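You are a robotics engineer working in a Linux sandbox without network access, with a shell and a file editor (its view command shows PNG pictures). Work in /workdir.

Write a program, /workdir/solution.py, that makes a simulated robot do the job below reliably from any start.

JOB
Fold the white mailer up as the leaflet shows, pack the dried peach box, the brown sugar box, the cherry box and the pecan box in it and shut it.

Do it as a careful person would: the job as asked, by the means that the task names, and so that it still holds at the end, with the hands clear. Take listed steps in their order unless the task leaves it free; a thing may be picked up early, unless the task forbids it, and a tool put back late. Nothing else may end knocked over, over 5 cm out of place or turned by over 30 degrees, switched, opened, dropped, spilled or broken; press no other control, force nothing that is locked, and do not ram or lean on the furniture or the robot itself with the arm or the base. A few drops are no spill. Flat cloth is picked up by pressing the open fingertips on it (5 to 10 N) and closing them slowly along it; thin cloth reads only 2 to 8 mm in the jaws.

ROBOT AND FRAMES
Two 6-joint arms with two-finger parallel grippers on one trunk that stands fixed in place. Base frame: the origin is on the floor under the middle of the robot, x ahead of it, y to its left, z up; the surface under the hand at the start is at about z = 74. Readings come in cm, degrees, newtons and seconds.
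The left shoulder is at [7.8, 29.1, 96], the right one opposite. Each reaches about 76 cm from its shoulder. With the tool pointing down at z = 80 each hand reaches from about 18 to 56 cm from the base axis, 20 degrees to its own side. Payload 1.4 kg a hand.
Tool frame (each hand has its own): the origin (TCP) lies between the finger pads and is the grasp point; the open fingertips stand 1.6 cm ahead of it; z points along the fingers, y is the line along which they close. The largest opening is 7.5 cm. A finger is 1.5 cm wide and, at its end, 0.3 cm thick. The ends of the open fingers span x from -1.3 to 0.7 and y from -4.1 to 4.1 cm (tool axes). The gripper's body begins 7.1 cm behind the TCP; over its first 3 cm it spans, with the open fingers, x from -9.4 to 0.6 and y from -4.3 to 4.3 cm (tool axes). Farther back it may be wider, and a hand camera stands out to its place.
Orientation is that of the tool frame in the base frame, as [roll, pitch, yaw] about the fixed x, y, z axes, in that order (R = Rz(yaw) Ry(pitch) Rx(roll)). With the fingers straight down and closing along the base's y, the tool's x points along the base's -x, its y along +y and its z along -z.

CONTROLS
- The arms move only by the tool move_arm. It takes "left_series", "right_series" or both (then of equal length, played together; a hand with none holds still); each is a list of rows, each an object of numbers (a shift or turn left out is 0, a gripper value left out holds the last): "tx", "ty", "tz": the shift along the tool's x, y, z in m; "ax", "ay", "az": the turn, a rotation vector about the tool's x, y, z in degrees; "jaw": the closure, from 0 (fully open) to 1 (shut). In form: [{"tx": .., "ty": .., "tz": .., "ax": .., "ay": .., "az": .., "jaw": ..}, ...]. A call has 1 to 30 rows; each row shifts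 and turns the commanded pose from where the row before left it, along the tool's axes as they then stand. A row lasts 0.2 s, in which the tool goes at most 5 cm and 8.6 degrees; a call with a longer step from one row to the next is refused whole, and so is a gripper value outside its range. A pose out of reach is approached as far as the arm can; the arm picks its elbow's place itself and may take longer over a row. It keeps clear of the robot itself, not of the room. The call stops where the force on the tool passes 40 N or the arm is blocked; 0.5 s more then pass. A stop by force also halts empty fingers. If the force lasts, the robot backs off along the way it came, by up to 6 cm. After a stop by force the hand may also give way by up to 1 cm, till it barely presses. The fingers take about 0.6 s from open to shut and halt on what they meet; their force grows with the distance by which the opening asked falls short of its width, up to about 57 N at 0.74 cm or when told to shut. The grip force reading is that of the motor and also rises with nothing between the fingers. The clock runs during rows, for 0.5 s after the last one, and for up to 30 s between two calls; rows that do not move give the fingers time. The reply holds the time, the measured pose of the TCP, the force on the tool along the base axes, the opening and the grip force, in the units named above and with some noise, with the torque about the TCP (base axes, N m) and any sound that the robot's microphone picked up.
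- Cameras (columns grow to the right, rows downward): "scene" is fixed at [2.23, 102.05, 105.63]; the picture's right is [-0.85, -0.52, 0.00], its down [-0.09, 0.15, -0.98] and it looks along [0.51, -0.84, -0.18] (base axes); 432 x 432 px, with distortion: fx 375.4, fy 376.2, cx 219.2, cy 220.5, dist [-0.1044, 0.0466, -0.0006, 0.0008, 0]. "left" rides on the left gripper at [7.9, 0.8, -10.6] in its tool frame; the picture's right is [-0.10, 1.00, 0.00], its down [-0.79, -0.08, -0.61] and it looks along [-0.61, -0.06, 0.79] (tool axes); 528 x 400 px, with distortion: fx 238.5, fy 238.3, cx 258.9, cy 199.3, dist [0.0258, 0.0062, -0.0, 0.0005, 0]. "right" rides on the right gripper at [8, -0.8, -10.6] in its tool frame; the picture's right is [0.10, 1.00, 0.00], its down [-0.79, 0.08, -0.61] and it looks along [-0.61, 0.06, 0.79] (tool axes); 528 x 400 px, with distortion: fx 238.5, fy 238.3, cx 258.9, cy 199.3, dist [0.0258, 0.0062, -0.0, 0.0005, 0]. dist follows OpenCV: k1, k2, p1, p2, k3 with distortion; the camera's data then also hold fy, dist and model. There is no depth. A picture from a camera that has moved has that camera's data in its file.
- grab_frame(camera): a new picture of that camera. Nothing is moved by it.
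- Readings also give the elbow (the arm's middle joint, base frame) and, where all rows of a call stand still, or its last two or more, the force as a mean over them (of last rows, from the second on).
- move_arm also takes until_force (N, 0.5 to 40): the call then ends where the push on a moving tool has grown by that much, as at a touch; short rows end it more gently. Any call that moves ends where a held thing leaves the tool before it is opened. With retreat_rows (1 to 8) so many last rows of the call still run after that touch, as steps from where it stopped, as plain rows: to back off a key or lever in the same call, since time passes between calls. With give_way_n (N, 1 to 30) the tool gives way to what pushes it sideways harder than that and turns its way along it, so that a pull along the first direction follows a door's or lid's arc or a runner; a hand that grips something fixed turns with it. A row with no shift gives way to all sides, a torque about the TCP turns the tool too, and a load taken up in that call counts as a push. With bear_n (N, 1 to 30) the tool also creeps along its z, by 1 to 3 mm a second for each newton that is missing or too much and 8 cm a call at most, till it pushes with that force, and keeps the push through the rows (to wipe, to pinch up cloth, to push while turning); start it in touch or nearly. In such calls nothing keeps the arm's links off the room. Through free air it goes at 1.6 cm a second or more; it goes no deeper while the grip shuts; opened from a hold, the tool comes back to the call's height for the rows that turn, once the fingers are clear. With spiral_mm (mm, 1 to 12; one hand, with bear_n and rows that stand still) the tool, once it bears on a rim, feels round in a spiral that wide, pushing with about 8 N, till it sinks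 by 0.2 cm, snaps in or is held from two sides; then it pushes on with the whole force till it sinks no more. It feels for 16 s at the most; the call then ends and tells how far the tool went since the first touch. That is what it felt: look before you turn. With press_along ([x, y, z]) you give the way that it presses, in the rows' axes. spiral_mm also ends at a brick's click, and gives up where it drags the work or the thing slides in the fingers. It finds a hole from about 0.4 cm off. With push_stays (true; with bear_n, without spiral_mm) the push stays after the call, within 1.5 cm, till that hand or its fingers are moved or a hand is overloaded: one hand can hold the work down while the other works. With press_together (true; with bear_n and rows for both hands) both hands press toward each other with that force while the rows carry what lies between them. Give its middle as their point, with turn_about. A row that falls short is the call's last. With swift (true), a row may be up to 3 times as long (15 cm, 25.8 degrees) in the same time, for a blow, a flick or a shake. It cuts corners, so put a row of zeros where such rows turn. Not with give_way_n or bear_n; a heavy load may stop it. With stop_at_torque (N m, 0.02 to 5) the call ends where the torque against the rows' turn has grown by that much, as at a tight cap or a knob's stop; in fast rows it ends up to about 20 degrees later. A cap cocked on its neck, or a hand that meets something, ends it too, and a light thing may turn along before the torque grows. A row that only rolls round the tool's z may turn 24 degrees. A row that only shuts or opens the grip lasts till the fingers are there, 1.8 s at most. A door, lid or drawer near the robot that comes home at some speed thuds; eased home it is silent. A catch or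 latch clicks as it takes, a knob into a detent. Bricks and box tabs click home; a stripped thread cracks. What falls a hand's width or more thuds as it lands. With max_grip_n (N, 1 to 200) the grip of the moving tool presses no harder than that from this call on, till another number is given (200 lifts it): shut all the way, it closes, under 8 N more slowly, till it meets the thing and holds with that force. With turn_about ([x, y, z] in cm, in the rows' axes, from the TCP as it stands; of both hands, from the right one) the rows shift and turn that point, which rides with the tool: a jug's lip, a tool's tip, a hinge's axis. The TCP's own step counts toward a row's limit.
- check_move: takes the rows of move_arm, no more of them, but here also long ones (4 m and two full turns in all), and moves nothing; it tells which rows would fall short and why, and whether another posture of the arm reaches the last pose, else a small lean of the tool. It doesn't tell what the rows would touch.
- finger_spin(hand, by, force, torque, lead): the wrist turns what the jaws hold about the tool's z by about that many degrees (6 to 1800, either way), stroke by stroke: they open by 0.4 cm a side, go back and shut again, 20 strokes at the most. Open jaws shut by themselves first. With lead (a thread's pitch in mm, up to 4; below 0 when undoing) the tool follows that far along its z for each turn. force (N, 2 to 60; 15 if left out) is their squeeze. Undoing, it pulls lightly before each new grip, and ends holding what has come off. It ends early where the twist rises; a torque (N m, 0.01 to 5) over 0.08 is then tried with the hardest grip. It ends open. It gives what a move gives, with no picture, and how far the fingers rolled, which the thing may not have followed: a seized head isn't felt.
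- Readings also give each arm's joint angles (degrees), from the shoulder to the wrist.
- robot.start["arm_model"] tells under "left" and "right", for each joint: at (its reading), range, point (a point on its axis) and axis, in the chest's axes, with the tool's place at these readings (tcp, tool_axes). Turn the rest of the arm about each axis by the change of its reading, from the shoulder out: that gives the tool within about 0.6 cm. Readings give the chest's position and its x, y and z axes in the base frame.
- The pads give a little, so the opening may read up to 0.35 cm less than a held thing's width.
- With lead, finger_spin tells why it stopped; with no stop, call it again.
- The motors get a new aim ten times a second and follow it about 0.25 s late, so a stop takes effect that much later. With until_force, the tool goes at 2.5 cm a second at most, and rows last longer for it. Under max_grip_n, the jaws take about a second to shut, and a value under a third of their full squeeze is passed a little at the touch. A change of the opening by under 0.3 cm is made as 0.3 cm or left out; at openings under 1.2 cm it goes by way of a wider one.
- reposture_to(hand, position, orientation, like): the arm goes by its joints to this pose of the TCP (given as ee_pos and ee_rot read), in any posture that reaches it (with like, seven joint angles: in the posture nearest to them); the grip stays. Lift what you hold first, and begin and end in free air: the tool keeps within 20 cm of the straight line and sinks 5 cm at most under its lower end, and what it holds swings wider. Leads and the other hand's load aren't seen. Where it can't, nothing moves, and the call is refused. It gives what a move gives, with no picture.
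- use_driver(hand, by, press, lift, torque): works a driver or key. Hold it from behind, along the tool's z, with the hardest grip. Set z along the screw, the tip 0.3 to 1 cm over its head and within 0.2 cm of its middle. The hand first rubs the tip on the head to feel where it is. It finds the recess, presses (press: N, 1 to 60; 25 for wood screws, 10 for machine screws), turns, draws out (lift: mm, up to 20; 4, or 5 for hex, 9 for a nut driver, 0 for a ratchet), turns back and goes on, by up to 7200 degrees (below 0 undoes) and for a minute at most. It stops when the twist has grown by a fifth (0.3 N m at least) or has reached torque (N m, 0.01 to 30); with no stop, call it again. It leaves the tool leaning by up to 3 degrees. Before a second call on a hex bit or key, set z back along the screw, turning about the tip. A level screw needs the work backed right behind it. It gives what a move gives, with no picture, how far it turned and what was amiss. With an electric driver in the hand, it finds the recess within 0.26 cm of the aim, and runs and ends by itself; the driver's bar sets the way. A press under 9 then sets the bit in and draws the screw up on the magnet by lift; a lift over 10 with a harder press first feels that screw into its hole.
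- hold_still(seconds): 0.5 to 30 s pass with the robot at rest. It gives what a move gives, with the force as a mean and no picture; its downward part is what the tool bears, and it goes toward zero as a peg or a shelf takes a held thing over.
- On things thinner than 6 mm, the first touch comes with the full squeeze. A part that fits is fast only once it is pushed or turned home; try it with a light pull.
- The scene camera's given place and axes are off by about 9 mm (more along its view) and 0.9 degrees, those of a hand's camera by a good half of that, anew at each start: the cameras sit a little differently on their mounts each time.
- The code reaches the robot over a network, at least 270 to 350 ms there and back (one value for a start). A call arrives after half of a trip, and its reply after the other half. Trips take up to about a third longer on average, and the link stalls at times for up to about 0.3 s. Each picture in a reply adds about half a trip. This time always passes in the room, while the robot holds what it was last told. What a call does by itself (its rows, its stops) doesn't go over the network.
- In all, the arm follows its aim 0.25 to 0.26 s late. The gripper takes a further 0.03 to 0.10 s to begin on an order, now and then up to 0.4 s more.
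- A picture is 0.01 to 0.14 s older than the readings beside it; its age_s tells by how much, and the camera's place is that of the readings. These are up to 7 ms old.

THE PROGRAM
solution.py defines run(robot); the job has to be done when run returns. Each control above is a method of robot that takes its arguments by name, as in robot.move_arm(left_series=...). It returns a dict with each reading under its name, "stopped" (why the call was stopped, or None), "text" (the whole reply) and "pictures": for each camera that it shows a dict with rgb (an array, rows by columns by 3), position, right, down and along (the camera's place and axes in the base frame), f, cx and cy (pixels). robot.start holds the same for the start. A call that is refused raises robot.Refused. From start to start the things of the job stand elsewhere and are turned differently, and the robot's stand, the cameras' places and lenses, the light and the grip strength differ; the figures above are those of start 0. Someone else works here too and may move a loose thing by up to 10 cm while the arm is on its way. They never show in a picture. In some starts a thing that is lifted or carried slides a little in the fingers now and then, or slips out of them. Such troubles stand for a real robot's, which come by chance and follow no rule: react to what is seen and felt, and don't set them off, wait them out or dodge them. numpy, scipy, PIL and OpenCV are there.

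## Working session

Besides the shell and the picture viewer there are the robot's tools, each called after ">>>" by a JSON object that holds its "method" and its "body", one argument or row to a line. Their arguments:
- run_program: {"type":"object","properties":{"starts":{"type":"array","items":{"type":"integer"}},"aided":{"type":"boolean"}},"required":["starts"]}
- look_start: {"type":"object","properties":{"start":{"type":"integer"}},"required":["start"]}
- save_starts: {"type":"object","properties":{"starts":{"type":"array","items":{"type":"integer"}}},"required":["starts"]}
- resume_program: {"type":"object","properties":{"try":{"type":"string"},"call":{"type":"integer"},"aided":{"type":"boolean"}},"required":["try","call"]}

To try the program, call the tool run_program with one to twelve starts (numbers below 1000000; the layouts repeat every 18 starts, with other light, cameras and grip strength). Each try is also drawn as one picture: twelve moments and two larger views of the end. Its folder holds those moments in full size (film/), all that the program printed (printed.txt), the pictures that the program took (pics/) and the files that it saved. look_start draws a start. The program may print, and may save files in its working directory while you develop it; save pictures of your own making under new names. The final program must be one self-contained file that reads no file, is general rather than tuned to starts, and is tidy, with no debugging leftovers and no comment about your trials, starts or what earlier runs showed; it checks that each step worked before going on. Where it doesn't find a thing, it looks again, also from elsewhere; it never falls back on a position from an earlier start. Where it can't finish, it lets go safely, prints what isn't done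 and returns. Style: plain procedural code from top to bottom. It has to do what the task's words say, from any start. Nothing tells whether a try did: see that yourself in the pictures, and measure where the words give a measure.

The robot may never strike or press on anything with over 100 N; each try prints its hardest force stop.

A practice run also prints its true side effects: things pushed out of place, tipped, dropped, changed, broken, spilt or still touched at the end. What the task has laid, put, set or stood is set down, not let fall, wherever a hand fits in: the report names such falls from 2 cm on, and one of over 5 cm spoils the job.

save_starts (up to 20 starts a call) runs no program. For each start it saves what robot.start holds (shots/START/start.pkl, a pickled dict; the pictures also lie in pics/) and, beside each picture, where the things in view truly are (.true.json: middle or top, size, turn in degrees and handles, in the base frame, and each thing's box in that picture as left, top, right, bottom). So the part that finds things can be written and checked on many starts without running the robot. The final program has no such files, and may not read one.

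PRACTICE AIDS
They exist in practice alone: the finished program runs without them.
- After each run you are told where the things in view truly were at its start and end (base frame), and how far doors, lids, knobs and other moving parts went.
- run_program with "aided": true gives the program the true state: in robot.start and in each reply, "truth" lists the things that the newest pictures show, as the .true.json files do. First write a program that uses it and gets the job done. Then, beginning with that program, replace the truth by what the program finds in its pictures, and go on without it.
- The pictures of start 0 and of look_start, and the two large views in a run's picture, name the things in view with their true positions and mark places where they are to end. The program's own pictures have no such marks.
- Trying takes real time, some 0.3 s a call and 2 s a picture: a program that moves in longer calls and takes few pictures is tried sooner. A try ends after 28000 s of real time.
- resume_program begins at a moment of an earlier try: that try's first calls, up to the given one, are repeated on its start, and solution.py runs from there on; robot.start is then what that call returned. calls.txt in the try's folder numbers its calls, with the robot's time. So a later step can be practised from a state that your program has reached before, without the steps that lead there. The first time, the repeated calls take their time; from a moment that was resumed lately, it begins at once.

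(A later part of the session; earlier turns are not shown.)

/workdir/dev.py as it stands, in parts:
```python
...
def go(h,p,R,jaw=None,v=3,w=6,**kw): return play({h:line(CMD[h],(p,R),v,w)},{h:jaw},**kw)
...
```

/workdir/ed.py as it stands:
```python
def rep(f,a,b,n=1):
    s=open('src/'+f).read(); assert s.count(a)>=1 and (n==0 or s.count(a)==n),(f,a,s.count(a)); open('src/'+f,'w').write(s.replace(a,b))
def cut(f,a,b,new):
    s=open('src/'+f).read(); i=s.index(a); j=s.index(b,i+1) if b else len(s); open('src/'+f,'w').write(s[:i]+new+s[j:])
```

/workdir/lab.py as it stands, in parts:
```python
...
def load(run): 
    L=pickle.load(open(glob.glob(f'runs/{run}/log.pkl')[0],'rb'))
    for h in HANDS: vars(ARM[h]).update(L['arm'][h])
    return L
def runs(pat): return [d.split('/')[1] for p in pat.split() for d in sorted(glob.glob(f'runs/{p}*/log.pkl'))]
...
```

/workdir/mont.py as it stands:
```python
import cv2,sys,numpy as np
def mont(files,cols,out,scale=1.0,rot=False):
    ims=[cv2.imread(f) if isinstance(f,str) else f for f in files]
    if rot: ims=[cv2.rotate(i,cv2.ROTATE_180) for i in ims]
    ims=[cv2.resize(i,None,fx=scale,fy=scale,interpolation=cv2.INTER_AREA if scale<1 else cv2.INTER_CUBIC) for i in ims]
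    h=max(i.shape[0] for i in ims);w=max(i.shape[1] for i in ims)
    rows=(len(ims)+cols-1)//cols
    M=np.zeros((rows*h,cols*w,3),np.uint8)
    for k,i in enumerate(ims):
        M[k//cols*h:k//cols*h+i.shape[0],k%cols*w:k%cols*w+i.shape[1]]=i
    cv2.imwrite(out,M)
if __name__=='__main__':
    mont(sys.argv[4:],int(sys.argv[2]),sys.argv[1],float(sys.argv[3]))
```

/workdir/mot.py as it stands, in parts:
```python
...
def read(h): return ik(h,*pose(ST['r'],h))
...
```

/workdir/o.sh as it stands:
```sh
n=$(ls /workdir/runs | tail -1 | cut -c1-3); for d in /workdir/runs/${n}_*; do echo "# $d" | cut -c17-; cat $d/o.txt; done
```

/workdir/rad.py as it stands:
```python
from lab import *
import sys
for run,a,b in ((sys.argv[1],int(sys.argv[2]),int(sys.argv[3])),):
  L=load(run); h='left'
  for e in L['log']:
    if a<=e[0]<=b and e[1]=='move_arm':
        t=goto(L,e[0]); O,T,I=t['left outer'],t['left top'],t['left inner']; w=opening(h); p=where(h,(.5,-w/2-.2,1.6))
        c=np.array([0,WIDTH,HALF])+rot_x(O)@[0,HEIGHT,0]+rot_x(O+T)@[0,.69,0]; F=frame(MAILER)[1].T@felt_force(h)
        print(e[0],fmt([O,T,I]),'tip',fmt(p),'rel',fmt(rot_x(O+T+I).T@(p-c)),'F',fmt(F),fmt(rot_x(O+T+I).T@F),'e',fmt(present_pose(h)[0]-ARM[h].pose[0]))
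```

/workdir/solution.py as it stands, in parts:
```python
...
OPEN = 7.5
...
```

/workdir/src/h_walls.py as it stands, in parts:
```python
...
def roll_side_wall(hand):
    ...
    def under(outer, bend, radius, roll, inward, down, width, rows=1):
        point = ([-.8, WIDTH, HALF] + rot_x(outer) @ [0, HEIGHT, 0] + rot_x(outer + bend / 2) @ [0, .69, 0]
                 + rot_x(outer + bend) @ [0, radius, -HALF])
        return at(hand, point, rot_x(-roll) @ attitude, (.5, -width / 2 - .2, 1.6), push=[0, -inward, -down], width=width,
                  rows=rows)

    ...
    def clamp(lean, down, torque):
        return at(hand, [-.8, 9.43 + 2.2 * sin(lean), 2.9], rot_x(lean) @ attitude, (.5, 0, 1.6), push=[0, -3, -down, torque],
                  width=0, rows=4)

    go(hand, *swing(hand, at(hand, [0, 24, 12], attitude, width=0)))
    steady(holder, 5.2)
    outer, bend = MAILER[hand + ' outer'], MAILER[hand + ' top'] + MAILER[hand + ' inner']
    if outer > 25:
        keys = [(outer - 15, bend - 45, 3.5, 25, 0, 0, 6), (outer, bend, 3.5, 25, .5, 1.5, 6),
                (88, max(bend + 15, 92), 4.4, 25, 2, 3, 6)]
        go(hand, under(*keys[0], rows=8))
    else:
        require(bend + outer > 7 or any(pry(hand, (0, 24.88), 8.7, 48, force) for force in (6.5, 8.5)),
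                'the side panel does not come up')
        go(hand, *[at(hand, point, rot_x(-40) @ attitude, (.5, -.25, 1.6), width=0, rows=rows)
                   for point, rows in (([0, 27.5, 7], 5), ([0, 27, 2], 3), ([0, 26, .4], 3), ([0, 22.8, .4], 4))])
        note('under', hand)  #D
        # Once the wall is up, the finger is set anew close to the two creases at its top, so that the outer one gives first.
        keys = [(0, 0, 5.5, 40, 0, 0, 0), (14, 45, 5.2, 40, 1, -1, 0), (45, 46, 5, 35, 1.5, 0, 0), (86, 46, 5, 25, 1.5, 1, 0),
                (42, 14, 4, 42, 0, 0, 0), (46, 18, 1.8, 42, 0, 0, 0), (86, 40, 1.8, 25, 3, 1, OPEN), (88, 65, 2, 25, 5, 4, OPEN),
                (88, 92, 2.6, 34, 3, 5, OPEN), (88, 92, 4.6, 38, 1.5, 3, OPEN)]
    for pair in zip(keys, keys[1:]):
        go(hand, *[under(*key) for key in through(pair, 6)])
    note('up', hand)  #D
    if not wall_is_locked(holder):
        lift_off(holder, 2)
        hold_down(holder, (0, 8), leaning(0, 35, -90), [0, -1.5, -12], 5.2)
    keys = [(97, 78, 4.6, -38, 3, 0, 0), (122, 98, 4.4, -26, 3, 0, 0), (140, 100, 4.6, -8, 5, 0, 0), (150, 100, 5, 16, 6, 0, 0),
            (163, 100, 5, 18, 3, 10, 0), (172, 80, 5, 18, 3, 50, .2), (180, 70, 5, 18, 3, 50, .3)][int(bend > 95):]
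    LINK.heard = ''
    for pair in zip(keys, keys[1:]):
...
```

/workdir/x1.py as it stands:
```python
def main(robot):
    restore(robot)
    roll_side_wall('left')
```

```bash
cd /workdir; sh o.sh | cut -c1-220; python3 rad.py 096_start32 256 282
```

```text
096_start32
242 from 095_start32 F=84 B=86 L=-53 lfe=88 lbe=93 lW=23 rfe=-39 rbe=-45 M(40.3 -1.7 0.0 -3.4) 
250 load (-0.5 25.9 0.0) 
252 pried (-0.2 21.6 6.8)(0.1 -3.9 -1.8) lt=16 lI=48 
256 under lt=2 lI=21 l(0.4 23.4 0.8) e(-0.1 0.3 0.4) F(1 -3 -3) 
274 up lfe=92 lO=90 lt=18 lI=79 l(-1.2 8.0 5.5) e(-0.9 -0.2 -0.2) F(1 -0 -1) w7.49 
286 roll163 lbe=90 lt=33 lI=130 l(-1.1 9.5 2.8) e(-0.7 0.2 -0.5) F(0 -3 2) w3.82 
290 roll180 lt=58 lI=122 l(-1.0 10.2 2.8) e(-0.6 0.1 -0.3) F(0 -2 1) w2.26 
294 click lt=61 lI=119 l(-0.9 10.1 2.6) e(-0.6 0.3 -0.4) F(-0 -1 -0) w1.6 
310 == roll_side_wall lfe=87 lO=52 lt=34 lI=76 
END real 122 cpu 3
256 (-0.0 2.3 20.9) tip (-0.1 23.2 0.8) rel (-0.1 5.2 -1.5) F (1.3 -2.8 -2.9) (1.3 -3.7 -1.5) e (-0.1 0.3 0.4)
258 (17.9 9.7 34.5) tip (-0.6 20.2 7.3) rel (-0.6 5.3 -0.3) F (0.1 -1.5 -0.4) (0.1 -1.1 1.2) e (0.2 -0.1 0.6)
260 (49.7 10.0 35.4) tip (-1.0 15.0 11.5) rel (-1.0 5.2 -0.5) F (0.4 -1.5 -1.2) (0.4 -1.0 1.6) e (-0.2 -0.3 0.5)
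262 (89.6 9.7 34.4) tip (-1.4 6.4 12.1) rel (-1.4 5.2 -0.3) F (0.3 -0.5 -0.6) (0.3 -0.0 0.8) e (-0.6 -0.4 0.2)
264 (42.0 3.9 22.3) tip (-1.2 18.3 8.6) rel (-1.2 3.8 -1.3) F (0.7 -0.3 1.5) (0.7 1.2 0.9) e (-0.4 0.3 -0.2)
266 (47.3 3.9 22.4) tip (-1.2 16.0 7.8) rel (-1.2 1.9 -0.3) F (0.4 -0.2 -0.3) (0.4 -0.3 0.1) e (-0.4 -0.1 0.2)
268 (90.3 9.4 33.1) tip (-1.4 8.0 10.3) rel (-1.4 2.7 -0.3) F (0.3 -1.0 -1.8) (0.3 -0.6 2.0) e (-0.5 -1.2 0.4)
270 (90.5 17.8 48.3) tip (-1.2 7.1 9.3) rel (-1.2 2.7 -0.1) F (-0.2 -3.1 -4.1) (-0.2 1.3 5.0) e (-0.4 -0.9 0.0)
272 (90.5 20.7 73.3) tip (-1.6 6.4 8.2) rel (-1.6 3.1 -0.3) F (0.3 -1.1 -3.6) (0.3 1.4 3.5) e (-0.8 -0.6 0.0)
274 (90.5 18.3 78.6) tip (-1.7 4.8 7.9) rel (-1.7 4.7 -0.4) F (0.6 -0.4 -1.4) (0.6 0.5 1.3) e (-0.9 -0.1 -0.2)
276 (90.5 18.3 78.8) tip (-1.7 4.8 7.9) rel (-1.7 4.8 -0.4) F (0.6 -0.1 -1.3) (0.6 0.3 1.3) e (-0.9 -0.2 -0.2)
278 (90.5 18.2 78.9) tip (-1.7 4.7 7.8) rel (-1.7 4.9 -0.4) F (0.2 0.5 -0.9) (0.2 -0.4 0.9) e (-0.9 -0.3 -0.3)
280 (90.5 17.7 108.7) tip (-1.5 5.6 4.9) rel (-1.5 5.1 0.2) F (0.8 -4.2 -3.9) (0.8 5.7 0.6) e (-0.7 0.6 -0.3)
282 (90.5 16.5 128.9) tip (-1.5 6.4 3.2) rel (-1.5 5.8 0.2) F (-0.3 -3.0 -2.8) (-0.3 4.0 -0.9) e (-0.6 0.6 -0.7)
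```

```bash
cd /workdir; export OMP_NUM_THREADS=1; cat > t1.py <<'E'
from ed import *
cut('h_walls.py',"                (42, 14, 4, 42","    for pair in zip(keys, keys[1:]):\n        go(hand, *[under",'''                (42, 14, 4, 42, 0, 0, 0), (46, 18, 1.1, 42, 0, 0, 0), (86, 30, 1.1, 36, 1.5, 1, 0), (88, 65, 1.2, 30, 5, 7, 0),
                (88, 92, 1.6, 30, 3, 7.5, 0), (88, 92, 4.6, 38, 1.5, 3, OPEN)]
''')
E
python3 t1.py; cat src/[a-z]_*.py src/dev.py x1.py > solution.py
```

```text
(no output)
```

>>> {"method": "resume_program", "body": {
  "try": "092_start32",
  "call": 242,
  "aided": true
}}

```text
start 32: the program ran to its end; ended at 500 s after 68 calls; force stops 0; side effects: none; picture: runs/097_start32/film.png
truly, at the start (base frame, cm): white mailer middle [26.9, 5.1, 74.1], turned -94.0 degrees; dried peach box middle [36.9, 40.5, 75.2], turned 111.0 degrees; white mailer inside top [27.3, 5.1, 74.3], turned -94.0 degrees; brown sugar box middle [49.3, -42.6, 75.2], turned 169.0 degrees; cherry box middle [48.5, 40.4, 75.0], turned 4.0 degrees; pecan box middle [48.1, -20.8, 75.0], turned -94.0 degrees; white mailer left back ear middle [37.5, 16.6, 74.1], turned to 0.0 degrees (shut 90.0, open 0.0); white mailer left outer wall middle [27.9, 18.6, 74.1], turned to 0.0 degrees (shut 90.0, open 0.0); white mailer left wall top middle [28.2, 22.6, 74.1], turned to 0.0 degrees (shut 90.0, open 0.0); white mailer left lid wing middle [47.2, 15.1, 74.1], turned to 0.0 degrees (shut 90.0, open 0.0); white mailer left inner wall middle [28.5, 26.5, 74.1], turned to 0.0 degrees (shut 90.0, open 0.0); white mailer back wall middle [36.7, 4.4, 74.1], turned to -0.0 degrees (shut 90.0, open 0.0); white mailer lid middle [46.3,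 3.7, 74.1], turned to -0.0 degrees (shut 90.0, open 0.0); white mailer left front ear middle [18.2, 18.1, 74.1], turned to -0.0 degrees (shut 90.0, open 0.0); white mailer front wall middle [17.2, 5.9, 74.1], turned to 0.0 degrees (shut 90.0, open 0.0); white mailer tuck flap middle [55.6, 3.0, 74.1], turned to -0.0 degrees (shut 90.0, open 0.0)
truly, at the end (base frame, cm): white mailer middle [40.7, -0.9, 74.1], turned -95.0 degrees; dried peach box middle [36.9, 40.5, 75.2], turned 111.0 degrees; white mailer inside top [41.1, -1.0, 74.3], turned -95.0 degrees; brown sugar box middle [49.3, -42.6, 75.2], turned 169.0 degrees; cherry box middle [48.5, 40.4, 75.0], turned 4.0 degrees; pecan box middle [33.6, -39.5, 75.0], turned 179.0 degrees; white mailer left inner wall middle [41.8, 10.3, 82.5], turned to 36.9 degrees (shut 90.0, open 0.0); white mailer left lid wing middle [52.8, 9.2, 85.6], turned to 22.4 degrees (shut 90.0, open 0.0); white mailer left wall top middle [42.1, 13.3, 80.1], turned to 57.8 degrees (shut 90.0, open 0.0); white mailer right lid wing middle [51.2, -13.4, 84.8], turned to 0.1 degrees (shut 90.0, open 0.0); white mailer left front ear middle [38.0, 8.9, 77.9], turned to 88.4 degrees (shut 90.0, open 0.0); white mailer left back ear middle [45.2, 8.2, 77.9], turned to 88.6 degrees (shut 90.0, open 0.0); white mailer left outer wall middle [41.9, 11.2, 77.0], turned to 50.7 degrees (shut 90.0, open 0.0); white mailer right back ear middle [47.9, -13.1, 77.5], turned to -45.2 degrees (shut 90.0, open 0.0); white mailer right front ear middle [31.5, -11.7, 77.5], turned to -39.3 degrees (shut 90.0, open 0.0); white mailer lid middle [52.3, -2.0, 84.7], turned to -52.5 degrees (shut 90.0, open 0.0)
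truly, parts that move: white mailer left back ear turns from 90 (shut) to 0 (open) degrees: 0 at the start, 0 to 110.3 on the way, 88.6 at the end; white mailer left outer wall turns from 90 (shut) to 0 (open) degrees: 0 at the start, 0 to 91.8 on the way, 50.7 at the end; white mailer left wall top turns from 90 (shut) to 0 (open) degrees: 0 at the start, 0 to 97.9 on the way, 57.8 at the end; white mailer left lid wing turns from 90 (shut) to 0 (open) degrees: 0 at the start, 0 to 22.6 on the way, 22.4 at the end; white mailer left inner wall turns from 90 (shut) to 0 (open) degrees: 0 at the start, 0 to 65.4 on the way, 36.9 at the end; white mailer back wall turns from 90 (shut) to 0 (open) degrees: -0 at the start, -0 to 86.1 on the way, 86 at the end; white mailer lid turns from 90 (shut) to 0 (open) degrees: -0 at the start, -52.7 to -0 on the way, -52.5 at the end; white mailer left front ear turns from 90 (shut) to 0 (open) degrees: -0 at the start, -0 to 106.2 on the way, 88.4 at the end
```

```bash
cd /workdir; sh o.sh | cut -c1-220; python3 rad.py 097_start32 264 282
```

```text
097_start32
242 from 096_start32 F=84 B=86 L=-53 lfe=88 lbe=93 lW=23 rfe=-39 rbe=-45 M(40.3 -1.7 0.0 -3.4) 
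250 load (-0.5 25.9 0.0) 
252 pried (-0.2 21.7 6.7)(-0.1 -3.9 -1.3) lt=17 lI=47 
256 under lt=4 lI=20 l(0.4 23.3 0.8) e(-0.1 0.2 0.4) F(1 -2 -2) 
274 up B=85 lbe=89 lO=88 lt=94 lI=34 l(-1.9 4.9 10.0) e(-1.5 -3.1 4.1) F(4 -0 -10) w7.37 
286 roll163 F=86 B=86 lt=98 lI=61 l(-0.7 5.1 2.4) e(-0.4 -3.9 -0.8) F(0 2 1) w3.94 
290 roll180 lI=65 l(-0.7 6.1 2.4) e(-0.4 -3.8 -0.7) F(1 4 -2) w2.03 
294 click l(-1.1 7.3 1.8) e(-0.8 -2.4 -1.2) F(-0 3 -1) 
310 == roll_side_wall lO=51 lt=58 lI=37 M(40.7 -0.9 0.0 -5.1) 
END real 123 cpu 3
264 (42.1 4.7 21.1) tip (-1.1 18.4 8.5) rel (-1.1 3.8 -1.3) F (0.8 -0.7 1.1) (0.8 0.7 1.1) e (-0.3 0.3 -0.2)
266 (47.9 4.8 21.1) tip (-1.2 15.8 7.2) rel (-1.2 1.3 -0.3) F (0.8 -0.8 -0.9) (0.8 -1.0 0.5) e (-0.4 -0.1 0.3)
268 (90.3 4.8 21.1) tip (-1.3 9.9 8.8) rel (-1.3 0.5 -0.4) F (0.5 -2.2 -2.2) (0.5 -1.0 2.9) e (-0.5 0.1 -0.4)
270 (91.8 20.9 36.3) tip (-1.3 9.1 8.3) rel (-1.3 0.3 -0.1) F (0.4 -5.8 -7.5) (0.4 1.1 9.4) e (-0.5 0.4 -0.4)
272 (91.7 65.9 35.7) tip (-1.4 8.2 7.7) rel (-1.4 0.7 -0.2) F (0.1 -3.0 -7.0) (0.1 4.5 6.1) e (-0.5 0.2 -0.3)
274 (88.3 93.9 34.3) tip (-2.5 2.3 12.9) rel (-2.5 2.4 -8.6) F (4.2 -0.3 -10.0) (4.2 6.2 7.8) e (-1.7 -3.0 4.1)
276 (88.4 95.0 34.3) tip (-2.6 2.2 13.0) rel (-2.6 2.2 -8.8) F (4.2 -0.8 -11.1) (4.2 7.4 8.3) e (-1.7 -3.0 4.2)
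278 (88.6 96.6 34.3) tip (-2.6 2.2 13.0) rel (-2.6 1.9 -8.9) F (4.1 -0.8 -11.2) (4.1 7.8 8.1) e (-1.7 -3.1 4.2)
280 (88.7 97.5 36.4) tip (-1.2 2.1 8.0) rel (-1.2 4.8 -5.3) F (1.6 -0.1 -6.8) (1.6 4.6 4.9) e (-0.4 -3.0 2.4)
282 (89.0 97.9 53.2) tip (-0.9 2.9 4.5) rel (-0.9 5.6 -4.1) F (-0.6 1.8 -1.9) (-0.6 0.8 2.5) e (-0.2 -2.8 0.4)
```

```bash
cd /workdir; export OMP_NUM_THREADS=1; cat > t1.py <<'E'
from ed import *
cut('h_walls.py',"                (42, 14, 4, 42","    for pair in zip(keys, keys[1:]):\n        go(hand, *[under",'''                (42, 14, 4, 42, 0, 0, 0), (46, 18, 1.3, 42, 0, 0, 0), (86, 32, 1.4, 33, 1.5, 1, OPEN),
                (88, 65, 1.4, 30, 4.5, 6, OPEN), (88, 92, 1.8, 32, 3, 6, OPEN), (88, 92, 4.6, 38, 1.5, 3, OPEN)]
''')
cut('h_walls.py',"        keys = [(outer - 15","        go(hand, under(*keys[0]",'''        keys = [(outer - 20, bend - 45, 3, 25, 0, 0, 6.5), (outer, bend, 2.5, 25, .5, 1.5, 6.5),
                (88, max(bend + 10, 80), 2.5, 28, 3, 4, 6.5), (88, max(bend + 15, 92), 4.4, 30, 2, 3, 6.5)]
''')
E
python3 t1.py; cat src/[a-z]_*.py src/dev.py x1.py > solution.py
```

```text
(no output)
```

>>> {"method": "resume_program", "body": {
  "try": "092_start32",
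  "call": 242,
  "aided": true
}}

```text
start 32: the program ran to its end; ended at 502 s after 72 calls; force stops 0; side effects: none; picture: runs/098_start32/film.png
truly, at the start (base frame, cm): white mailer middle [26.9, 5.1, 74.1], turned -94.0 degrees; dried peach box middle [36.9, 40.5, 75.2], turned 111.0 degrees; white mailer inside top [27.3, 5.1, 74.3], turned -94.0 degrees; brown sugar box middle [49.3, -42.6, 75.2], turned 169.0 degrees; cherry box middle [48.5, 40.4, 75.0], turned 4.0 degrees; pecan box middle [48.1, -20.8, 75.0], turned -94.0 degrees; white mailer left back ear middle [37.5, 16.6, 74.1], turned to 0.0 degrees (shut 90.0, open 0.0); white mailer left outer wall middle [27.9, 18.6, 74.1], turned to 0.0 degrees (shut 90.0, open 0.0); white mailer left wall top middle [28.2, 22.6, 74.1], turned to 0.0 degrees (shut 90.0, open 0.0); white mailer left lid wing middle [47.2, 15.1, 74.1], turned to 0.0 degrees (shut 90.0, open 0.0); white mailer left inner wall middle [28.5, 26.5, 74.1], turned to 0.0 degrees (shut 90.0, open 0.0); white mailer back wall middle [36.7, 4.4, 74.1], turned to -0.0 degrees (shut 90.0, open 0.0); white mailer lid middle [46.3, 3.7, 74.1], turned to -0.0 degrees (shut 90.0, open 0.0); white mailer left front ear middle [18.2, 18.1, 74.1], turned to -0.0 degrees (shut 90.0, open 0.0); white mailer front wall middle [17.2, 5.9, 74.1], turned to 0.0 degrees (shut 90.0, open 0.0); white mailer tuck flap middle [55.6, 3.0, 74.1], turned to -0.0 degrees (shut 90.0, open 0.0)
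truly, at the end (base frame, cm): white mailer middle [40.4, -1.6, 74.1], turned -93.0 degrees; dried peach box middle [36.9, 40.5, 75.2], turned 111.0 degrees; white mailer inside top [40.8, -1.7, 74.3], turned -93.0 degrees; brown sugar box middle [49.3, -42.6, 75.2], turned 169.0 degrees; cherry box middle [48.5, 40.4, 75.0], turned 4.0 degrees; pecan box middle [33.6, -39.5, 75.0], turned 179.0 degrees; white mailer left lid wing middle [51.8, 8.9, 85.7], turned to 22.5 degrees (shut 90.0, open 0.0); white mailer left wall top middle [41.0, 7.9, 81.5], turned to 80.1 degrees (shut 90.0, open 0.0); white mailer right lid wing middle [51.1, -13.7, 84.9], turned to 0.1 degrees (shut 90.0, open 0.0); white mailer left outer wall middle [41.0, 8.2, 77.8], turned to 89.7 degrees (shut 90.0, open 0.0); white mailer left inner wall middle [40.9, 7.5, 78.0], turned to 99.2 degrees (shut 90.0, open 0.0); white mailer left front ear middle [37.4, 8.1, 77.8], turned to 89.5 degrees (shut 90.0, open 0.0); white mailer left back ear middle [44.5, 7.6, 77.8], turned to 89.5 degrees (shut 90.0, open 0.0); white mailer right front ear middle [31.7, -12.8, 77.6], turned to -39.3 degrees (shut 90.0, open 0.0); white mailer right back ear middle [48.0, -13.6, 77.6], turned to -45.2 degrees (shut 90.0, open 0.0); white mailer lid middle [51.8, -2.3, 84.9], turned to -52.7 degrees (shut 90.0, open 0.0)
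truly, parts that move: white mailer left back ear turns from 90 (shut) to 0 (open) degrees: 0 at the start, 0 to 96.8 on the way, 89.5 at the end; white mailer left outer wall turns from 90 (shut) to 0 (open) degrees: 0 at the start, 0 to 90.7 on the way, 89.7 at the end; white mailer left wall top turns from 90 (shut) to 0 (open) degrees: 0 at the start, 0 to 91.3 on the way, 80.1 at the end; white mailer left lid wing turns from 90 (shut) to 0 (open) degrees: 0 at the start, 0 to 22.6 on the way, 22.5 at the end; white mailer left inner wall turns from 90 (shut) to 0 (open) degrees: 0 at the start, 0 to 110.7 on the way, 99.2 at the end; white mailer back wall turns from 90 (shut) to 0 (open) degrees: -0 at the start, -0 to 86.1 on the way, 86 at the end; white mailer lid turns from 90 (shut) to 0 (open) degrees: -0 at the start, -52.7 to -0 on the way, -52.7 at the end; white mailer left front ear turns from 90 (shut) to 0 (open) degrees: -0 at the start, -0 to 94.1 on the way, 89.5 at the end
```

```bash
cd /workdir; sh o.sh | cut -c1-220; python3 rad.py 098_start32 264 282
```

```text
098_start32
242 from 097_start32 F=84 B=86 L=-53 lfe=88 lbe=93 lW=23 rfe=-39 rbe=-45 M(40.3 -1.7 0.0 -3.4) 
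250 load (-0.5 25.9 0.0) 
252 pried (-0.2 21.6 6.8)(0.0 -3.8 -1.6) lt=16 lI=49 
256 under lt=2 lI=22 l(0.4 23.3 0.8) e(-0.1 0.2 0.4) F(1 -2 -2) 
274 up lfe=94 lbe=96 lO=91 lt=50 lI=45 l(-1.2 8.2 5.4) e(-0.8 -0.0 -0.3) F(0 -0 -1) w7.49 
282 STOP left lbe=93 lt=88 lI=56 
288 STOP left lfe=91 lt=91 lI=71 
290 roll163 lI=74 l(-1.0 9.4 2.7) e(-0.6 0.2 -0.6) F(-0 -3 2) w3.94 
294 roll180 lbe=90 lt=69 lI=111 l(-1.1 10.2 2.8) e(-0.7 0.1 -0.3) F(1 -2 -0) w2.3 
298 click lt=80 lI=100 l(-1.0 10.1 2.5) e(-0.6 0.2 -0.6) F(-0 -1 1) w1.64 heard: click, click
314 == roll_side_wall F=88 
END real 123 cpu 3
264 (42.3 3.6 22.6) tip (-1.2 18.3 8.5) rel (-1.2 3.7 -1.3) F (0.7 -0.4 1.4) (0.7 1.2 0.9) e (-0.3 0.3 -0.2)
266 (47.8 3.6 22.6) tip (-1.2 15.8 7.3) rel (-1.2 1.4 -0.3) F (1.0 -0.6 -0.7) (1.0 -0.9 0.4) e (-0.4 -0.1 0.3)
268 (90.3 6.0 26.3) tip (-1.4 9.1 9.7) rel (-1.4 1.7 -0.3) F (0.5 -0.4 -1.1) (0.5 -0.7 1.0) e (-0.6 -0.6 0.2)
270 (90.6 17.4 45.7) tip (-1.3 8.2 8.7) rel (-1.3 1.5 -0.0) F (0.3 -4.1 -6.5) (0.3 0.8 7.7) e (-0.5 -0.3 -0.1)
272 (90.7 44.3 47.5) tip (-1.3 7.5 8.0) rel (-1.3 1.7 -0.1) F (0.3 -2.4 -5.4) (0.3 2.6 5.3) e (-0.6 -0.2 -0.2)
274 (90.6 50.0 45.3) tip (-1.6 5.0 7.8) rel (-1.6 4.3 -0.3) F (0.4 -0.5 -1.3) (0.4 0.6 1.2) e (-0.8 -0.0 -0.3)
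276 (90.6 50.0 45.3) tip (-1.7 4.8 7.8) rel (-1.7 4.4 -0.4) F (0.3 -0.0 -1.4) (0.3 0.2 1.4) e (-0.9 -0.2 -0.3)
278 (90.6 50.1 45.1) tip (-1.6 4.7 7.8) rel (-1.6 4.5 -0.4) F (0.1 0.4 -1.1) (0.1 -0.3 1.1) e (-0.9 -0.2 -0.3)
280 (90.5 71.9 51.7) tip (-1.6 5.6 5.1) rel (-1.6 4.4 0.2) F (1.2 -4.9 -5.4) (1.2 7.1 1.8) e (-0.7 0.5 -0.1)
282 (90.4 88.4 56.5) tip (-1.6 6.1 3.4) rel (-1.6 5.0 -0.1) F (0.1 0.0 1.8) (0.1 -1.5 -1.0) e (-0.7 0.4 -0.5)
```

>>> {"method": "resume_program", "body": {
  "try": "097_start32",
  "call": 308,
  "aided": true
}}

```text
start 32: the program ran to its end; ended at 564 s after 48 calls; force stops 0; side effects: none; picture: runs/099_start32/film.png
truly, at the start (base frame, cm): white mailer middle [26.9, 5.1, 74.1], turned -94.0 degrees; dried peach box middle [36.9, 40.5, 75.2], turned 111.0 degrees; white mailer inside top [27.3, 5.1, 74.3], turned -94.0 degrees; brown sugar box middle [49.3, -42.6, 75.2], turned 169.0 degrees; cherry box middle [48.5, 40.4, 75.0], turned 4.0 degrees; pecan box middle [48.1, -20.8, 75.0], turned -94.0 degrees; white mailer left back ear middle [37.5, 16.6, 74.1], turned to 0.0 degrees (shut 90.0, open 0.0); white mailer left outer wall middle [27.9, 18.6, 74.1], turned to 0.0 degrees (shut 90.0, open 0.0); white mailer left wall top middle [28.2, 22.6, 74.1], turned to 0.0 degrees (shut 90.0, open 0.0); white mailer left lid wing middle [47.2, 15.1, 74.1], turned to 0.0 degrees (shut 90.0, open 0.0); white mailer left inner wall middle [28.5, 26.5, 74.1], turned to 0.0 degrees (shut 90.0, open 0.0); white mailer back wall middle [36.7, 4.4, 74.1], turned to -0.0 degrees (shut 90.0, open 0.0); white mailer lid middle [46.3, 3.7, 74.1], turned to -0.0 degrees (shut 90.0, open 0.0); white mailer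 left front ear middle [18.2, 18.1, 74.1], turned to -0.0 degrees (shut 90.0, open 0.0); white mailer front wall middle [17.2, 5.9, 74.1], turned to 0.0 degrees (shut 90.0, open 0.0); white mailer tuck flap middle [55.6, 3.0, 74.1], turned to -0.0 degrees (shut 90.0, open 0.0)
truly, at the end (base frame, cm): white mailer middle [40.9, -0.9, 74.1], turned -96.0 degrees; dried peach box middle [36.9, 40.5, 75.2], turned 111.0 degrees; white mailer inside top [41.3, -0.9, 74.3], turned -96.0 degrees; brown sugar box middle [49.3, -42.6, 75.2], turned 169.0 degrees; cherry box middle [48.5, 40.4, 75.0], turned 4.0 degrees; pecan box middle [33.6, -39.5, 75.0], turned 179.0 degrees; white mailer left lid wing middle [52.6, 9.2, 85.8], turned to 22.4 degrees (shut 90.0, open 0.0); white mailer left wall top middle [41.8, 8.6, 81.5], turned to 81.0 degrees (shut 90.0, open 0.0); white mailer right lid wing middle [50.9, -13.4, 85.0], turned to 0.1 degrees (shut 90.0, open 0.0); white mailer left outer wall middle [41.8, 8.9, 77.8], turned to 89.7 degrees (shut 90.0, open 0.0); white mailer left inner wall middle [41.8, 8.2, 78.0], turned to 98.3 degrees (shut 90.0, open 0.0); white mailer left front ear middle [38.3, 8.9, 77.8], turned to 89.5 degrees (shut 90.0, open 0.0); white mailer left back ear middle [45.3, 8.2, 77.8], turned to 89.5 degrees (shut 90.0, open 0.0); white mailer right front ear middle [31.7, -11.7, 77.6], turned to -39.3 degrees (shut 90.0, open 0.0); white mailer right back ear middle [47.9, -13.1, 77.6], turned to -45.2 degrees (shut 90.0, open 0.0); white mailer lid middle [52.1, -2.0, 84.9], turned to -52.5 degrees (shut 90.0, open 0.0)
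truly, parts that move: white mailer left back ear turns from 90 (shut) to 0 (open) degrees: 0 at the start, 0 to 110.3 on the way, 89.5 at the end; white mailer left outer wall turns from 90 (shut) to 0 (open) degrees: 0 at the start, 0 to 91.8 on the way, 89.7 at the end; white mailer left wall top turns from 90 (shut) to 0 (open) degrees: 0 at the start, 0 to 97.9 on the way, 81 at the end; white mailer left lid wing turns from 90 (shut) to 0 (open) degrees: 0 at the start, 0 to 22.6 on the way, 22.4 at the end; white mailer left inner wall turns from 90 (shut) to 0 (open) degrees: 0 at the start, 0 to 108.2 on the way, 98.3 at the end; white mailer back wall turns from 90 (shut) to 0 (open) degrees: -0 at the start, -0 to 89.2 on the way, 89.2 at the end; white mailer lid turns from 90 (shut) to 0 (open) degrees: -0 at the start, -52.7 to -0 on the way, -52.5 at the end; white mailer left front ear turns from 90 (shut) to 0 (open) degrees: -0 at the start, -0 to 106.2 on the way, 89.5 at the end
```

```bash
cd /workdir; sh o.sh | cut -c1-220; python3 rad.py 099_start32 314 330
```

```text
099_start32
308 from 097_start32 F=86 B=86 L=-52 lfe=88 lbe=89 lO=51 lt=58 lI=37 lW=22 rfe=-39 rbe=-45 M(40.7 -0.9 0.0 -5.1) 
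320 up B=89 lbe=100 lO=81 lt=66 lI=50 l(-1.1 7.9 4.6) e(-0.7 -0.5 -0.0) F(1 -1 -3) w6.47 
330 STOP left lfe=91 lbe=93 lO=90 lt=97 lI=64 
332 roll163 lt=89 lI=74 l(-1.1 9.4 2.7) e(-0.7 0.2 -0.6) F(1 -4 2) w3.94 
336 roll180 lbe=90 lt=72 lI=108 l(-1.1 10.1 2.7) e(-0.8 0.1 -0.5) F(1 -2 2) w2.26 
340 click lt=80 lI=100 l(-0.9 10.1 2.4) e(-0.5 0.3 -0.6) F(-1 -1 2) w1.64 heard: click, click
356 == roll_side_wall F=88 
END real 75 cpu 3
314 (50.7 57.8 36.9) tip (-1.2 17.3 7.2) rel (-1.2 -2.1 -2.3) F (0.7 -0.8 0.6) (0.7 1.0 -0.0) e (-0.4 0.4 -0.1)
316 (54.0 65.6 37.6) tip (-1.4 12.4 7.4) rel (-1.4 1.6 -0.1) F (0.1 -0.2 -0.2) (0.1 0.1 0.2) e (-0.6 0.1 -0.4)
318 (82.6 71.4 41.3) tip (-1.6 6.5 6.8) rel (-1.6 3.7 -0.1) F (-0.2 -0.0 -0.1) (-0.2 0.0 0.1) e (-0.8 -0.5 -0.4)
320 (80.9 66.5 49.5) tip (-1.6 4.9 6.3) rel (-1.6 5.7 -0.2) F (0.6 -0.7 -2.6) (0.6 1.4 2.3) e (-0.8 -0.4 -0.0)
322 (81.4 66.7 49.6) tip (-1.6 4.9 6.2) rel (-1.6 5.7 -0.2) F (0.4 -0.2 -2.0) (0.4 0.8 1.9) e (-0.8 -0.5 -0.1)
324 (81.7 67.2 49.6) tip (-1.6 4.9 6.1) rel (-1.6 5.7 -0.2) F (0.1 0.2 -1.2) (0.1 0.2 1.2) e (-0.8 -0.5 -0.2)
326 (90.4 88.6 58.8) tip (-1.5 6.6 3.0) rel (-1.5 5.1 0.2) F (-0.9 -2.7 -1.3) (-0.9 2.6 -1.6) e (-0.6 0.7 -0.9)
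328 (90.4 96.3 61.2) tip (-1.4 6.9 1.7) rel (-1.4 6.1 0.1) F (-1.1 -4.3 2.0) (-1.1 -0.2 -4.8) e (-0.5 0.7 -1.3)
330 (90.4 96.9 64.3) tip (-1.7 6.9 1.7) rel (-1.7 6.0 -0.3) F (0.0 -0.9 -0.3) (0.0 0.6 -0.7) e (-0.8 -0.0 -0.8)
```

```bash
cd /workdir; export OMP_NUM_THREADS=1; cat > t1.py <<'E'
from ed import *
cut('h_walls.py',"        keys = [(outer - 20","        go(hand, under(*keys[0]",'''        keys = [(outer - 20, bend - 45, 3, 25, 0, 0, 6.5), (outer, bend, 2.3, 25, .5, 1.5, 6.5),
                (88, max(bend + 10, 80), 1.8, 28, 2.5, 3.5, 6.5), (88, max(bend + 15, 92), 3.3, 30, 2, 3, 6.5)]
''')
E
python3 t1.py; sed -n '/== seat_walls/,$p' runs/092_start28/o.txt | cut -c1-170 | grep -v '^[0-9]* (' | head -120
```

```text
477 == seat_walls 
485 held dri 1.29 (0.2 -0.0)(-0.1 -0.2) 
494 held dri 0.46 (0.6 0.0)(-0.2 0.3) 
507 put (0.2 3.5)(41.1 3.6 75.5 176.0 0.0) 
517 == pack [look lbe+14] 
525 held bro 0.70 (0.4 0.0)(-1.1 0.4) 
529 STOP left 
531 TROUBLE the brown sugar box is not in the hand pack:1524>carry:926>require:812 
557 == <lambda> [look lbe+15] 
569 held bro 1.01 (0.0 0.0)(-1.0 0.3) 
578 held bro 0.35 (4.1 -0.6)(-0.5 0.3) 
591 put (1.4 -3.4)(42.0 -3.4 75.5 179.0 0.0) 
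601 == pack [look lbe+15] 
609 held che 1.30 (-0.6 -0.0)(-0.6 0.1) 
615 STOP left 
617 TROUBLE the cherry box is not in the hand pack:1525>carry:926>require:812 
643 == <lambda> [look lbe+19] 
655 held che 1.19 (-0.6 -0.0)(-0.5 0.1) 
664 held che 1.28 (-0.6 0.0)(-0.8 0.2) 
677 put (0.1 3.4)(40.9 3.4 77.7 178.0 0.0) 
687 == pack [look lfe+15 lbe+17] 
695 held pec 1.23 (-0.4 -0.0)(-1.1 0.3) 
704 held pec 1.06 (-0.2 0.0)(-0.7 0.2) 
717 put (0.3 -3.3)(40.8 -3.3 77.7 178.0 0.0) 
727 == pack [look lfe+17 lbe+18] 
731 walls l(-1.1 9.6 5.3) e(-0.1 0.1 -0.2) F(0 -0 1) w0.92 r(-1.1 9.5 5.2) e(-0.1 0.1 -0.3) F(-0 0 3) w0.95 
747 == shift_mailer [look lfe+17 lbe+18] M(31.6 -0.1 0.0 -0.6) 
751 grip L=-54 lW=39 rW=40 M(31.9 0.4 0.2 0.0) l(10.1 12.4 14.1) e(0.5 0.4 0.3) F(-4 -2 -6) w0.22 r(9.9 12.3 14.3) e(0.2 0.3 0.5) F(-3 -2 -6) w0.22 
755 wings L=-8 lW=88 rW=93 M(39.1 -0.3 0.4 2.3) l(2.0 8.7 15.4) e(0.1 0.1 0.2) F(1 -0 1) w0.19 r(1.8 8.8 15.3) e(-0.2 0.2 0.1) F(2 -0 0) w0.22 
759 wings L=14 M(45.0 -0.3 0.3 1.7) l(-1.5 8.7 10.8) e(-0.1 0.1 0.3) F(1 -0 2) w0.19 r(-1.5 8.7 10.5) e(-0.1 0.1 -0.1) F(1 -0 2) w0.22 
767 on B=90 L=34 rW=87 M(44.8 -0.1 0.0 1.1) r(-3.0 0.9 17.5) e(-0.1 -0.1 0.9) F(0 -1 -6) w5.0 
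775 down L=82 M(44.1 -0.5 0.4 -1.7) r(-8.4 1.9 9.2) e(0.2 0.9 -0.8) F(-1 -0 -1) w7.51 
787 == fold_wings [look lfe+16 lbe+18] L=59 T=1 M(44.1 -0.5 0.0 -1.7) 
795 hold L=88 l(2.9 1.7 8.1) e(-0.5 0.7 0.4) F(1 -2 -14) 
799 bent F=91 T=29 r(-12.2 3.2 0.9) e(-2.6 3.1 -2.5) F(7 -3 -4) 
814 == crease_flap [look lfe+16 lbe+20] L=72 T=10 
814 TROUBLE the pictures show that it has not worked require:812 
840 == achieve [look lfe+16 lbe+20] 
848 hold L=88 l(2.9 1.7 8.1) e(-0.6 0.7 0.3) F(1 -1 -14) 
852 bent T=38 r(-11.5 3.4 1.0) e(-1.9 3.2 -2.4) F(5 -2 -2) 
867 == crease_flap [look lfe+20 lbe+20] L=72 T=15 
867 TROUBLE the pictures show that it has not worked require:812 
893 == achieve [look lfe+20 lbe+20] 
901 hold L=88 l(2.8 1.9 8.1) e(-0.7 0.9 0.3) F(1 -2 -14) 
905 bent T=42 r(-11.1 3.4 1.3) e(-1.5 3.2 -2.1) F(6 -3 -4) 
920 == crease_flap [look lfe+20 lbe+20] L=72 T=17 
920 TROUBLE the pictures show that it has not worked require:812 
946 == achieve [look lfe+20 lbe+21] 
954 hold L=88 l(2.8 1.8 8.1) e(-0.7 0.8 0.3) F(1 -2 -14) 
958 bent T=44 r(-11.0 3.3 1.4) e(-1.4 3.1 -2.0) F(6 -4 -5) 
973 == crease_flap [look lfe+20 lbe+20] L=72 T=19 M(44.4 -0.6 0.0 -2.3) 
973 TROUBLE the pictures show that it has not worked require:812 
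999 == achieve [look lfe+20 lbe+20] 
1007 hold L=88 l(3.0 1.9 8.1) e(-0.5 0.9 0.3) F(1 -2 -14) 
1011 bent L=87 T=46 r(-10.8 3.2 1.4) e(-1.2 3.1 -2.0) F(5 -3 -3) 
1026 == crease_flap [look lfe+20 lbe+20] L=72 T=21 
1043 ready r(-5.2 -0.4 17.2) e(-0.3 0.1 -0.3) F(2 -1 -2) w6.02 
1067 == tuck_flap [look lfe+20 lbe+20] L=72 M(45.1 -3.7 0.0 5.7) 
1067 TROUBLE the pictures show that it has not worked require:812 
1093 == achieve [look lfe+19 lbe+19] 
1110 ready r(-5.0 -0.4 17.2) e(-0.2 0.1 -0.3) F(-0 0 1) w5.94 
1134 == tuck_flap [look lfe+17 lbe+18] L=72 M(45.4 -6.9 0.0 13.3) 
1134 TROUBLE the pictures show that it has not worked require:812 
1160 == achieve [look lfe+17 lbe+18] 
1177 ready r(-5.3 -0.6 17.0) e(-0.4 -0.1 -0.5) F(-1 1 1) w6.02 
1201 == tuck_flap [look lfe+16 lbe+18] L=72 T=22 M(46.3 -8.7 0.0 15.7) 
1201 TROUBLE the pictures show that it has not worked require:812 
1227 == achieve [look lfe+16 lbe+18] 
1229 STOP stopped in row 17 (left hand): the force on the tool passed its limit at 42 N (the readings are from after the stop); the commanded pose is now the measured one
1229 TROUBLE stopped in row 17 (left hand): the force on the tool passed it tuck_flap:1661>move:347>play:331 
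1255 == achieve [look lfe+13 lbe+13] L=72 M(44.1 -6.1 0.0 24.3) 
1272 ready r(-5.1 -0.4 17.1) e(-0.2 0.1 -0.4) F(0 -0 -0) w6.02 
1296 == tuck_flap [look T+6 lfe+13 lbe+13] L=68 T=105 
1298 press F=90 L=92 T=88 r(-5.5 1.2 7.2) e(-0.9 0.2 -0.5) F(1 -0 -8) 
1310 == press_lid [look lfe+13 lbe+13 lW-12] 
1310 DONE 
END real 2048 cpu 99
```

```bash
cd /workdir; export OMP_NUM_THREADS=1; cat > t.py <<'E'
from lab import *
import re
for run in runs('088 092'):
    L=load(run); o=open(f'runs/{run}/o.txt').read(); s=run[9:]+': '
    for k in ('raise_back_wall','raise_front_wall','fold_ears','roll_side_wall','seat_walls','fold_wings','crease_flap','tuck_flap'):
        m=re.search(r'(\d+) == '+k,o)
        if m: M=L['snaps'][int(m[1])][1]['MAILER']; s+=f"{k[-5:]}({M['x']:.1f} {M['y']:.1f} {M['yaw']:.0f})"
    m=re.search(r'bent.*?(T=\d+).*(e\(.*?\))',o); print(s,m and m[1]+m[2])
E
python3 t.py
```

```text
14: _wall(39.6 -0.4 0)_wall(39.6 -0.4 0)_ears(40.1 -0.9 -3)_wall(40.2 -0.9 -4)wings(39.2 -0.2 -4)_flap(39.1 -0.2 -3)_flap(39.2 -0.1 -4) T=56e(-0.6 1.8 -0.3)
17: _wall(39.8 -0.6 1)_wall(39.8 -0.5 0)_ears(40.3 -0.9 -2)_wall(40.4 -0.9 -3)wings(39.6 -0.0 -5)_flap(39.6 -0.0 -5)_flap(39.6 0.0 -5) T=56e(-0.4 1.3 -0.2)
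18: _wall(39.5 -0.8 -0)_wall(39.5 -0.7 -0)_ears(39.9 -1.2 -3)_wall(40.0 -1.2 -4)wings(40.3 -0.2 -9)_flap(40.4 -0.2 -9)_flap(40.9 0.0 -10) T=55e(-0.6 1.8 -0.5)
19: _wall(39.5 -0.8 0)_wall(39.5 -0.8 0)_ears(39.9 -1.3 -3)_wall(40.1 -1.3 -4)wings(41.2 -0.8 -10)_flap(41.3 -0.8 -10)_flap(42.0 -0.8 -11) T=56e(-0.4 1.9 -0.5)
20: _wall(39.4 -1.0 0)_wall(39.4 -1.0 0)_ears(39.7 -1.6 -3)_wall(39.8 -1.6 -4)wings(39.3 -0.2 -5)_flap(39.3 -0.2 -6)_flap(39.5 -0.1 -6) T=55e(-0.6 2.1 -0.7)
22: _wall(39.1 -0.9 -0)_wall(39.1 -0.8 -0)_ears(39.5 -1.4 -4)_wall(39.8 -1.7 -5)wings(39.3 -0.2 -3)_flap(39.2 -0.2 -3)_flap(39.2 -0.0 -3) T=56e(-0.5 1.9 -0.5)
23: _wall(39.4 -0.8 -0)_wall(39.3 -0.7 -0)_ears(39.7 -1.4 -4)_wall(39.8 -1.4 -4)wings(39.5 -0.3 -5)_flap(39.5 -0.3 -5)_flap(39.7 -0.1 -5) T=55e(-0.6 1.6 -0.5)
24: _wall(39.9 -0.5 0)_wall(39.9 -0.4 0)_ears(40.4 -0.9 -3)_wall(40.7 -0.9 -4)wings(39.2 -0.3 -4)_flap(39.3 -0.3 -5)_flap(39.3 -0.3 -5) T=55e(-0.5 1.5 -0.4)
25: _wall(39.6 -0.5 -0)_wall(39.5 -0.5 -0)_ears(39.9 -0.9 -3)_wall(40.0 -0.9 -3)wings(39.4 -0.3 -4)_flap(39.5 -0.4 -4)_flap(39.8 -0.2 -5) T=55e(-0.6 1.7 -0.4)
26: _wall(39.4 -0.5 -0)_wall(39.4 -0.4 -0)_ears(39.9 -0.9 -4)_wall(40.0 -0.9 -4)wings(39.4 -0.2 -5)_flap(39.5 -0.2 -5)_flap(39.6 -0.1 -5) T=55e(-0.5 1.7 -0.3)
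27: _wall(40.1 -0.6 0)_wall(40.2 -0.6 0)_ears(40.7 -1.0 -2)_wall(40.8 -1.0 -3)wings(39.7 -0.1 -7)_flap(39.7 -0.1 -7)_flap(40.2 0.1 -8) T=56e(-0.3 1.7 -0.0)
3: _wall(39.5 -0.9 0)_wall(39.5 -0.9 0)_ears(39.8 -1.3 -2)_wall(39.9 -1.3 -3)wings(39.3 -0.3 -5)_flap(38.8 -0.2 -3)_flap(39.0 -0.1 -4) T=56e(-0.5 1.7 -0.1)
28: _wall(39.4 -0.9 -1)_wall(39.4 -0.9 -1)_ears(39.7 -1.6 -3)_wall(39.8 -1.6 -4)walls(40.5 -0.2 -3)wings(43.8 -0.7 -3)_flap(44.0 -0.8 -2)_flap(44.9 -4.0 5) T=29e(-2.6 3.1 -2.5)
29: _wall(39.9 -0.6 0)_wall(39.9 -0.5 0)_ears(40.1 -0.9 -2)_wall(40.2 -0.9 -2)walls(40.8 0.4 -0)wings(40.6 -0.4 -6)_flap(40.7 -0.5 -6)_flap(41.4 -0.4 -7) T=55e(-0.6 1.9 -0.5)
30: _wall(39.3 -0.8 -1)_wall(39.2 -0.8 -1)_ears(39.7 -1.5 -4)_wall(39.8 -1.5 -5)walls(40.5 -0.6 -3)wings(39.4 -0.2 -5)_flap(39.4 -0.2 -5)_flap(39.9 -0.1 -5) T=55e(-0.5 1.8 -0.4)
31: _wall(39.5 -0.4 -0)_wall(39.4 -0.4 -0)_ears(39.9 -1.1 -4)_wall(40.0 -1.1 -4)walls(40.7 0.1 -2)wings(39.3 -0.1 -5)_flap(39.4 -0.2 -5)_flap(39.7 0.1 -6) T=55e(-0.5 1.8 -0.5)
32: _wall(39.7 -0.7 1)_wall(39.7 -0.6 1)_ears(40.1 -1.1 -3)_wall(37.7 -1.9 -0) None
33: _wall(39.6 -0.9 1)_wall(39.5 -0.9 1)_ears(40.0 -1.4 -3)_wall(40.1 -1.5 -4)walls(40.8 -0.3 -2)wings(40.4 -0.8 -9)_flap(40.4 -0.9 -9)_flap(41.1 -0.8 -10) T=56e(-0.5 2.1 -0.5)
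34: _wall(38.9 0.2 -2)_wall(38.9 0.3 -2)_ears(39.4 -0.5 -6)_wall(39.4 -0.5 -6)walls(40.2 0.7 -4)wings(39.6 -0.2 -5)_flap(39.7 -0.2 -6)_flap(39.8 -0.1 -6) T=55e(-0.5 1.9 -0.5)
35: _wall(39.6 -0.7 0)_wall(39.7 -0.6 0)_ears(40.1 -1.0 -3)_wall(40.3 -0.9 -3)walls(41.0 0.8 -2)wings(39.6 -0.1 -4)_flap(39.5 -0.0 -3)_flap(39.7 0.1 -4) T=56e(-0.4 1.5 -0.2)
36: _wall(39.4 -0.8 -0)_wall(39.4 -0.8 -0)_ears(39.9 -1.3 -3)_wall(40.0 -1.3 -3)walls(40.8 0.1 -1)wings(40.7 -0.6 -7)_flap(40.8 -0.7 -7)_flap(41.0 -0.5 -8) T=54e(-0.8 1.3 -1.0)
37: _wall(39.4 -0.8 0)_wall(39.4 -0.8 -0)_ears(39.7 -1.5 -4)_wall(39.8 -1.5 -4)walls(40.4 -0.4 -2)wings(40.9 -1.0 -3)_flap(41.0 -1.0 -4)_flap(41.5 -0.9 -4) T=56e(-0.5 1.8 -0.7)
38: _wall(39.7 -1.0 0)_wall(39.8 -0.9 -0)_ears(40.3 -1.6 -4)_wall(40.4 -1.5 -4)walls(41.1 0.0 -2)wings(39.7 -0.2 -4)_flap(39.7 -0.2 -4)_flap(40.0 -0.1 -5) T=55e(-0.7 2.0 -0.6)
39: _wall(39.2 -0.1 -2)_wall(39.3 -0.1 -2)_ears(39.7 -0.7 -5)_wall(39.9 -0.6 -6)walls(40.5 0.9 -4)wings(40.4 -0.3 -4)_flap(40.5 -0.4 -4)_flap(40.8 -0.3 -5) T=55e(-0.6 1.6 -0.5)
```

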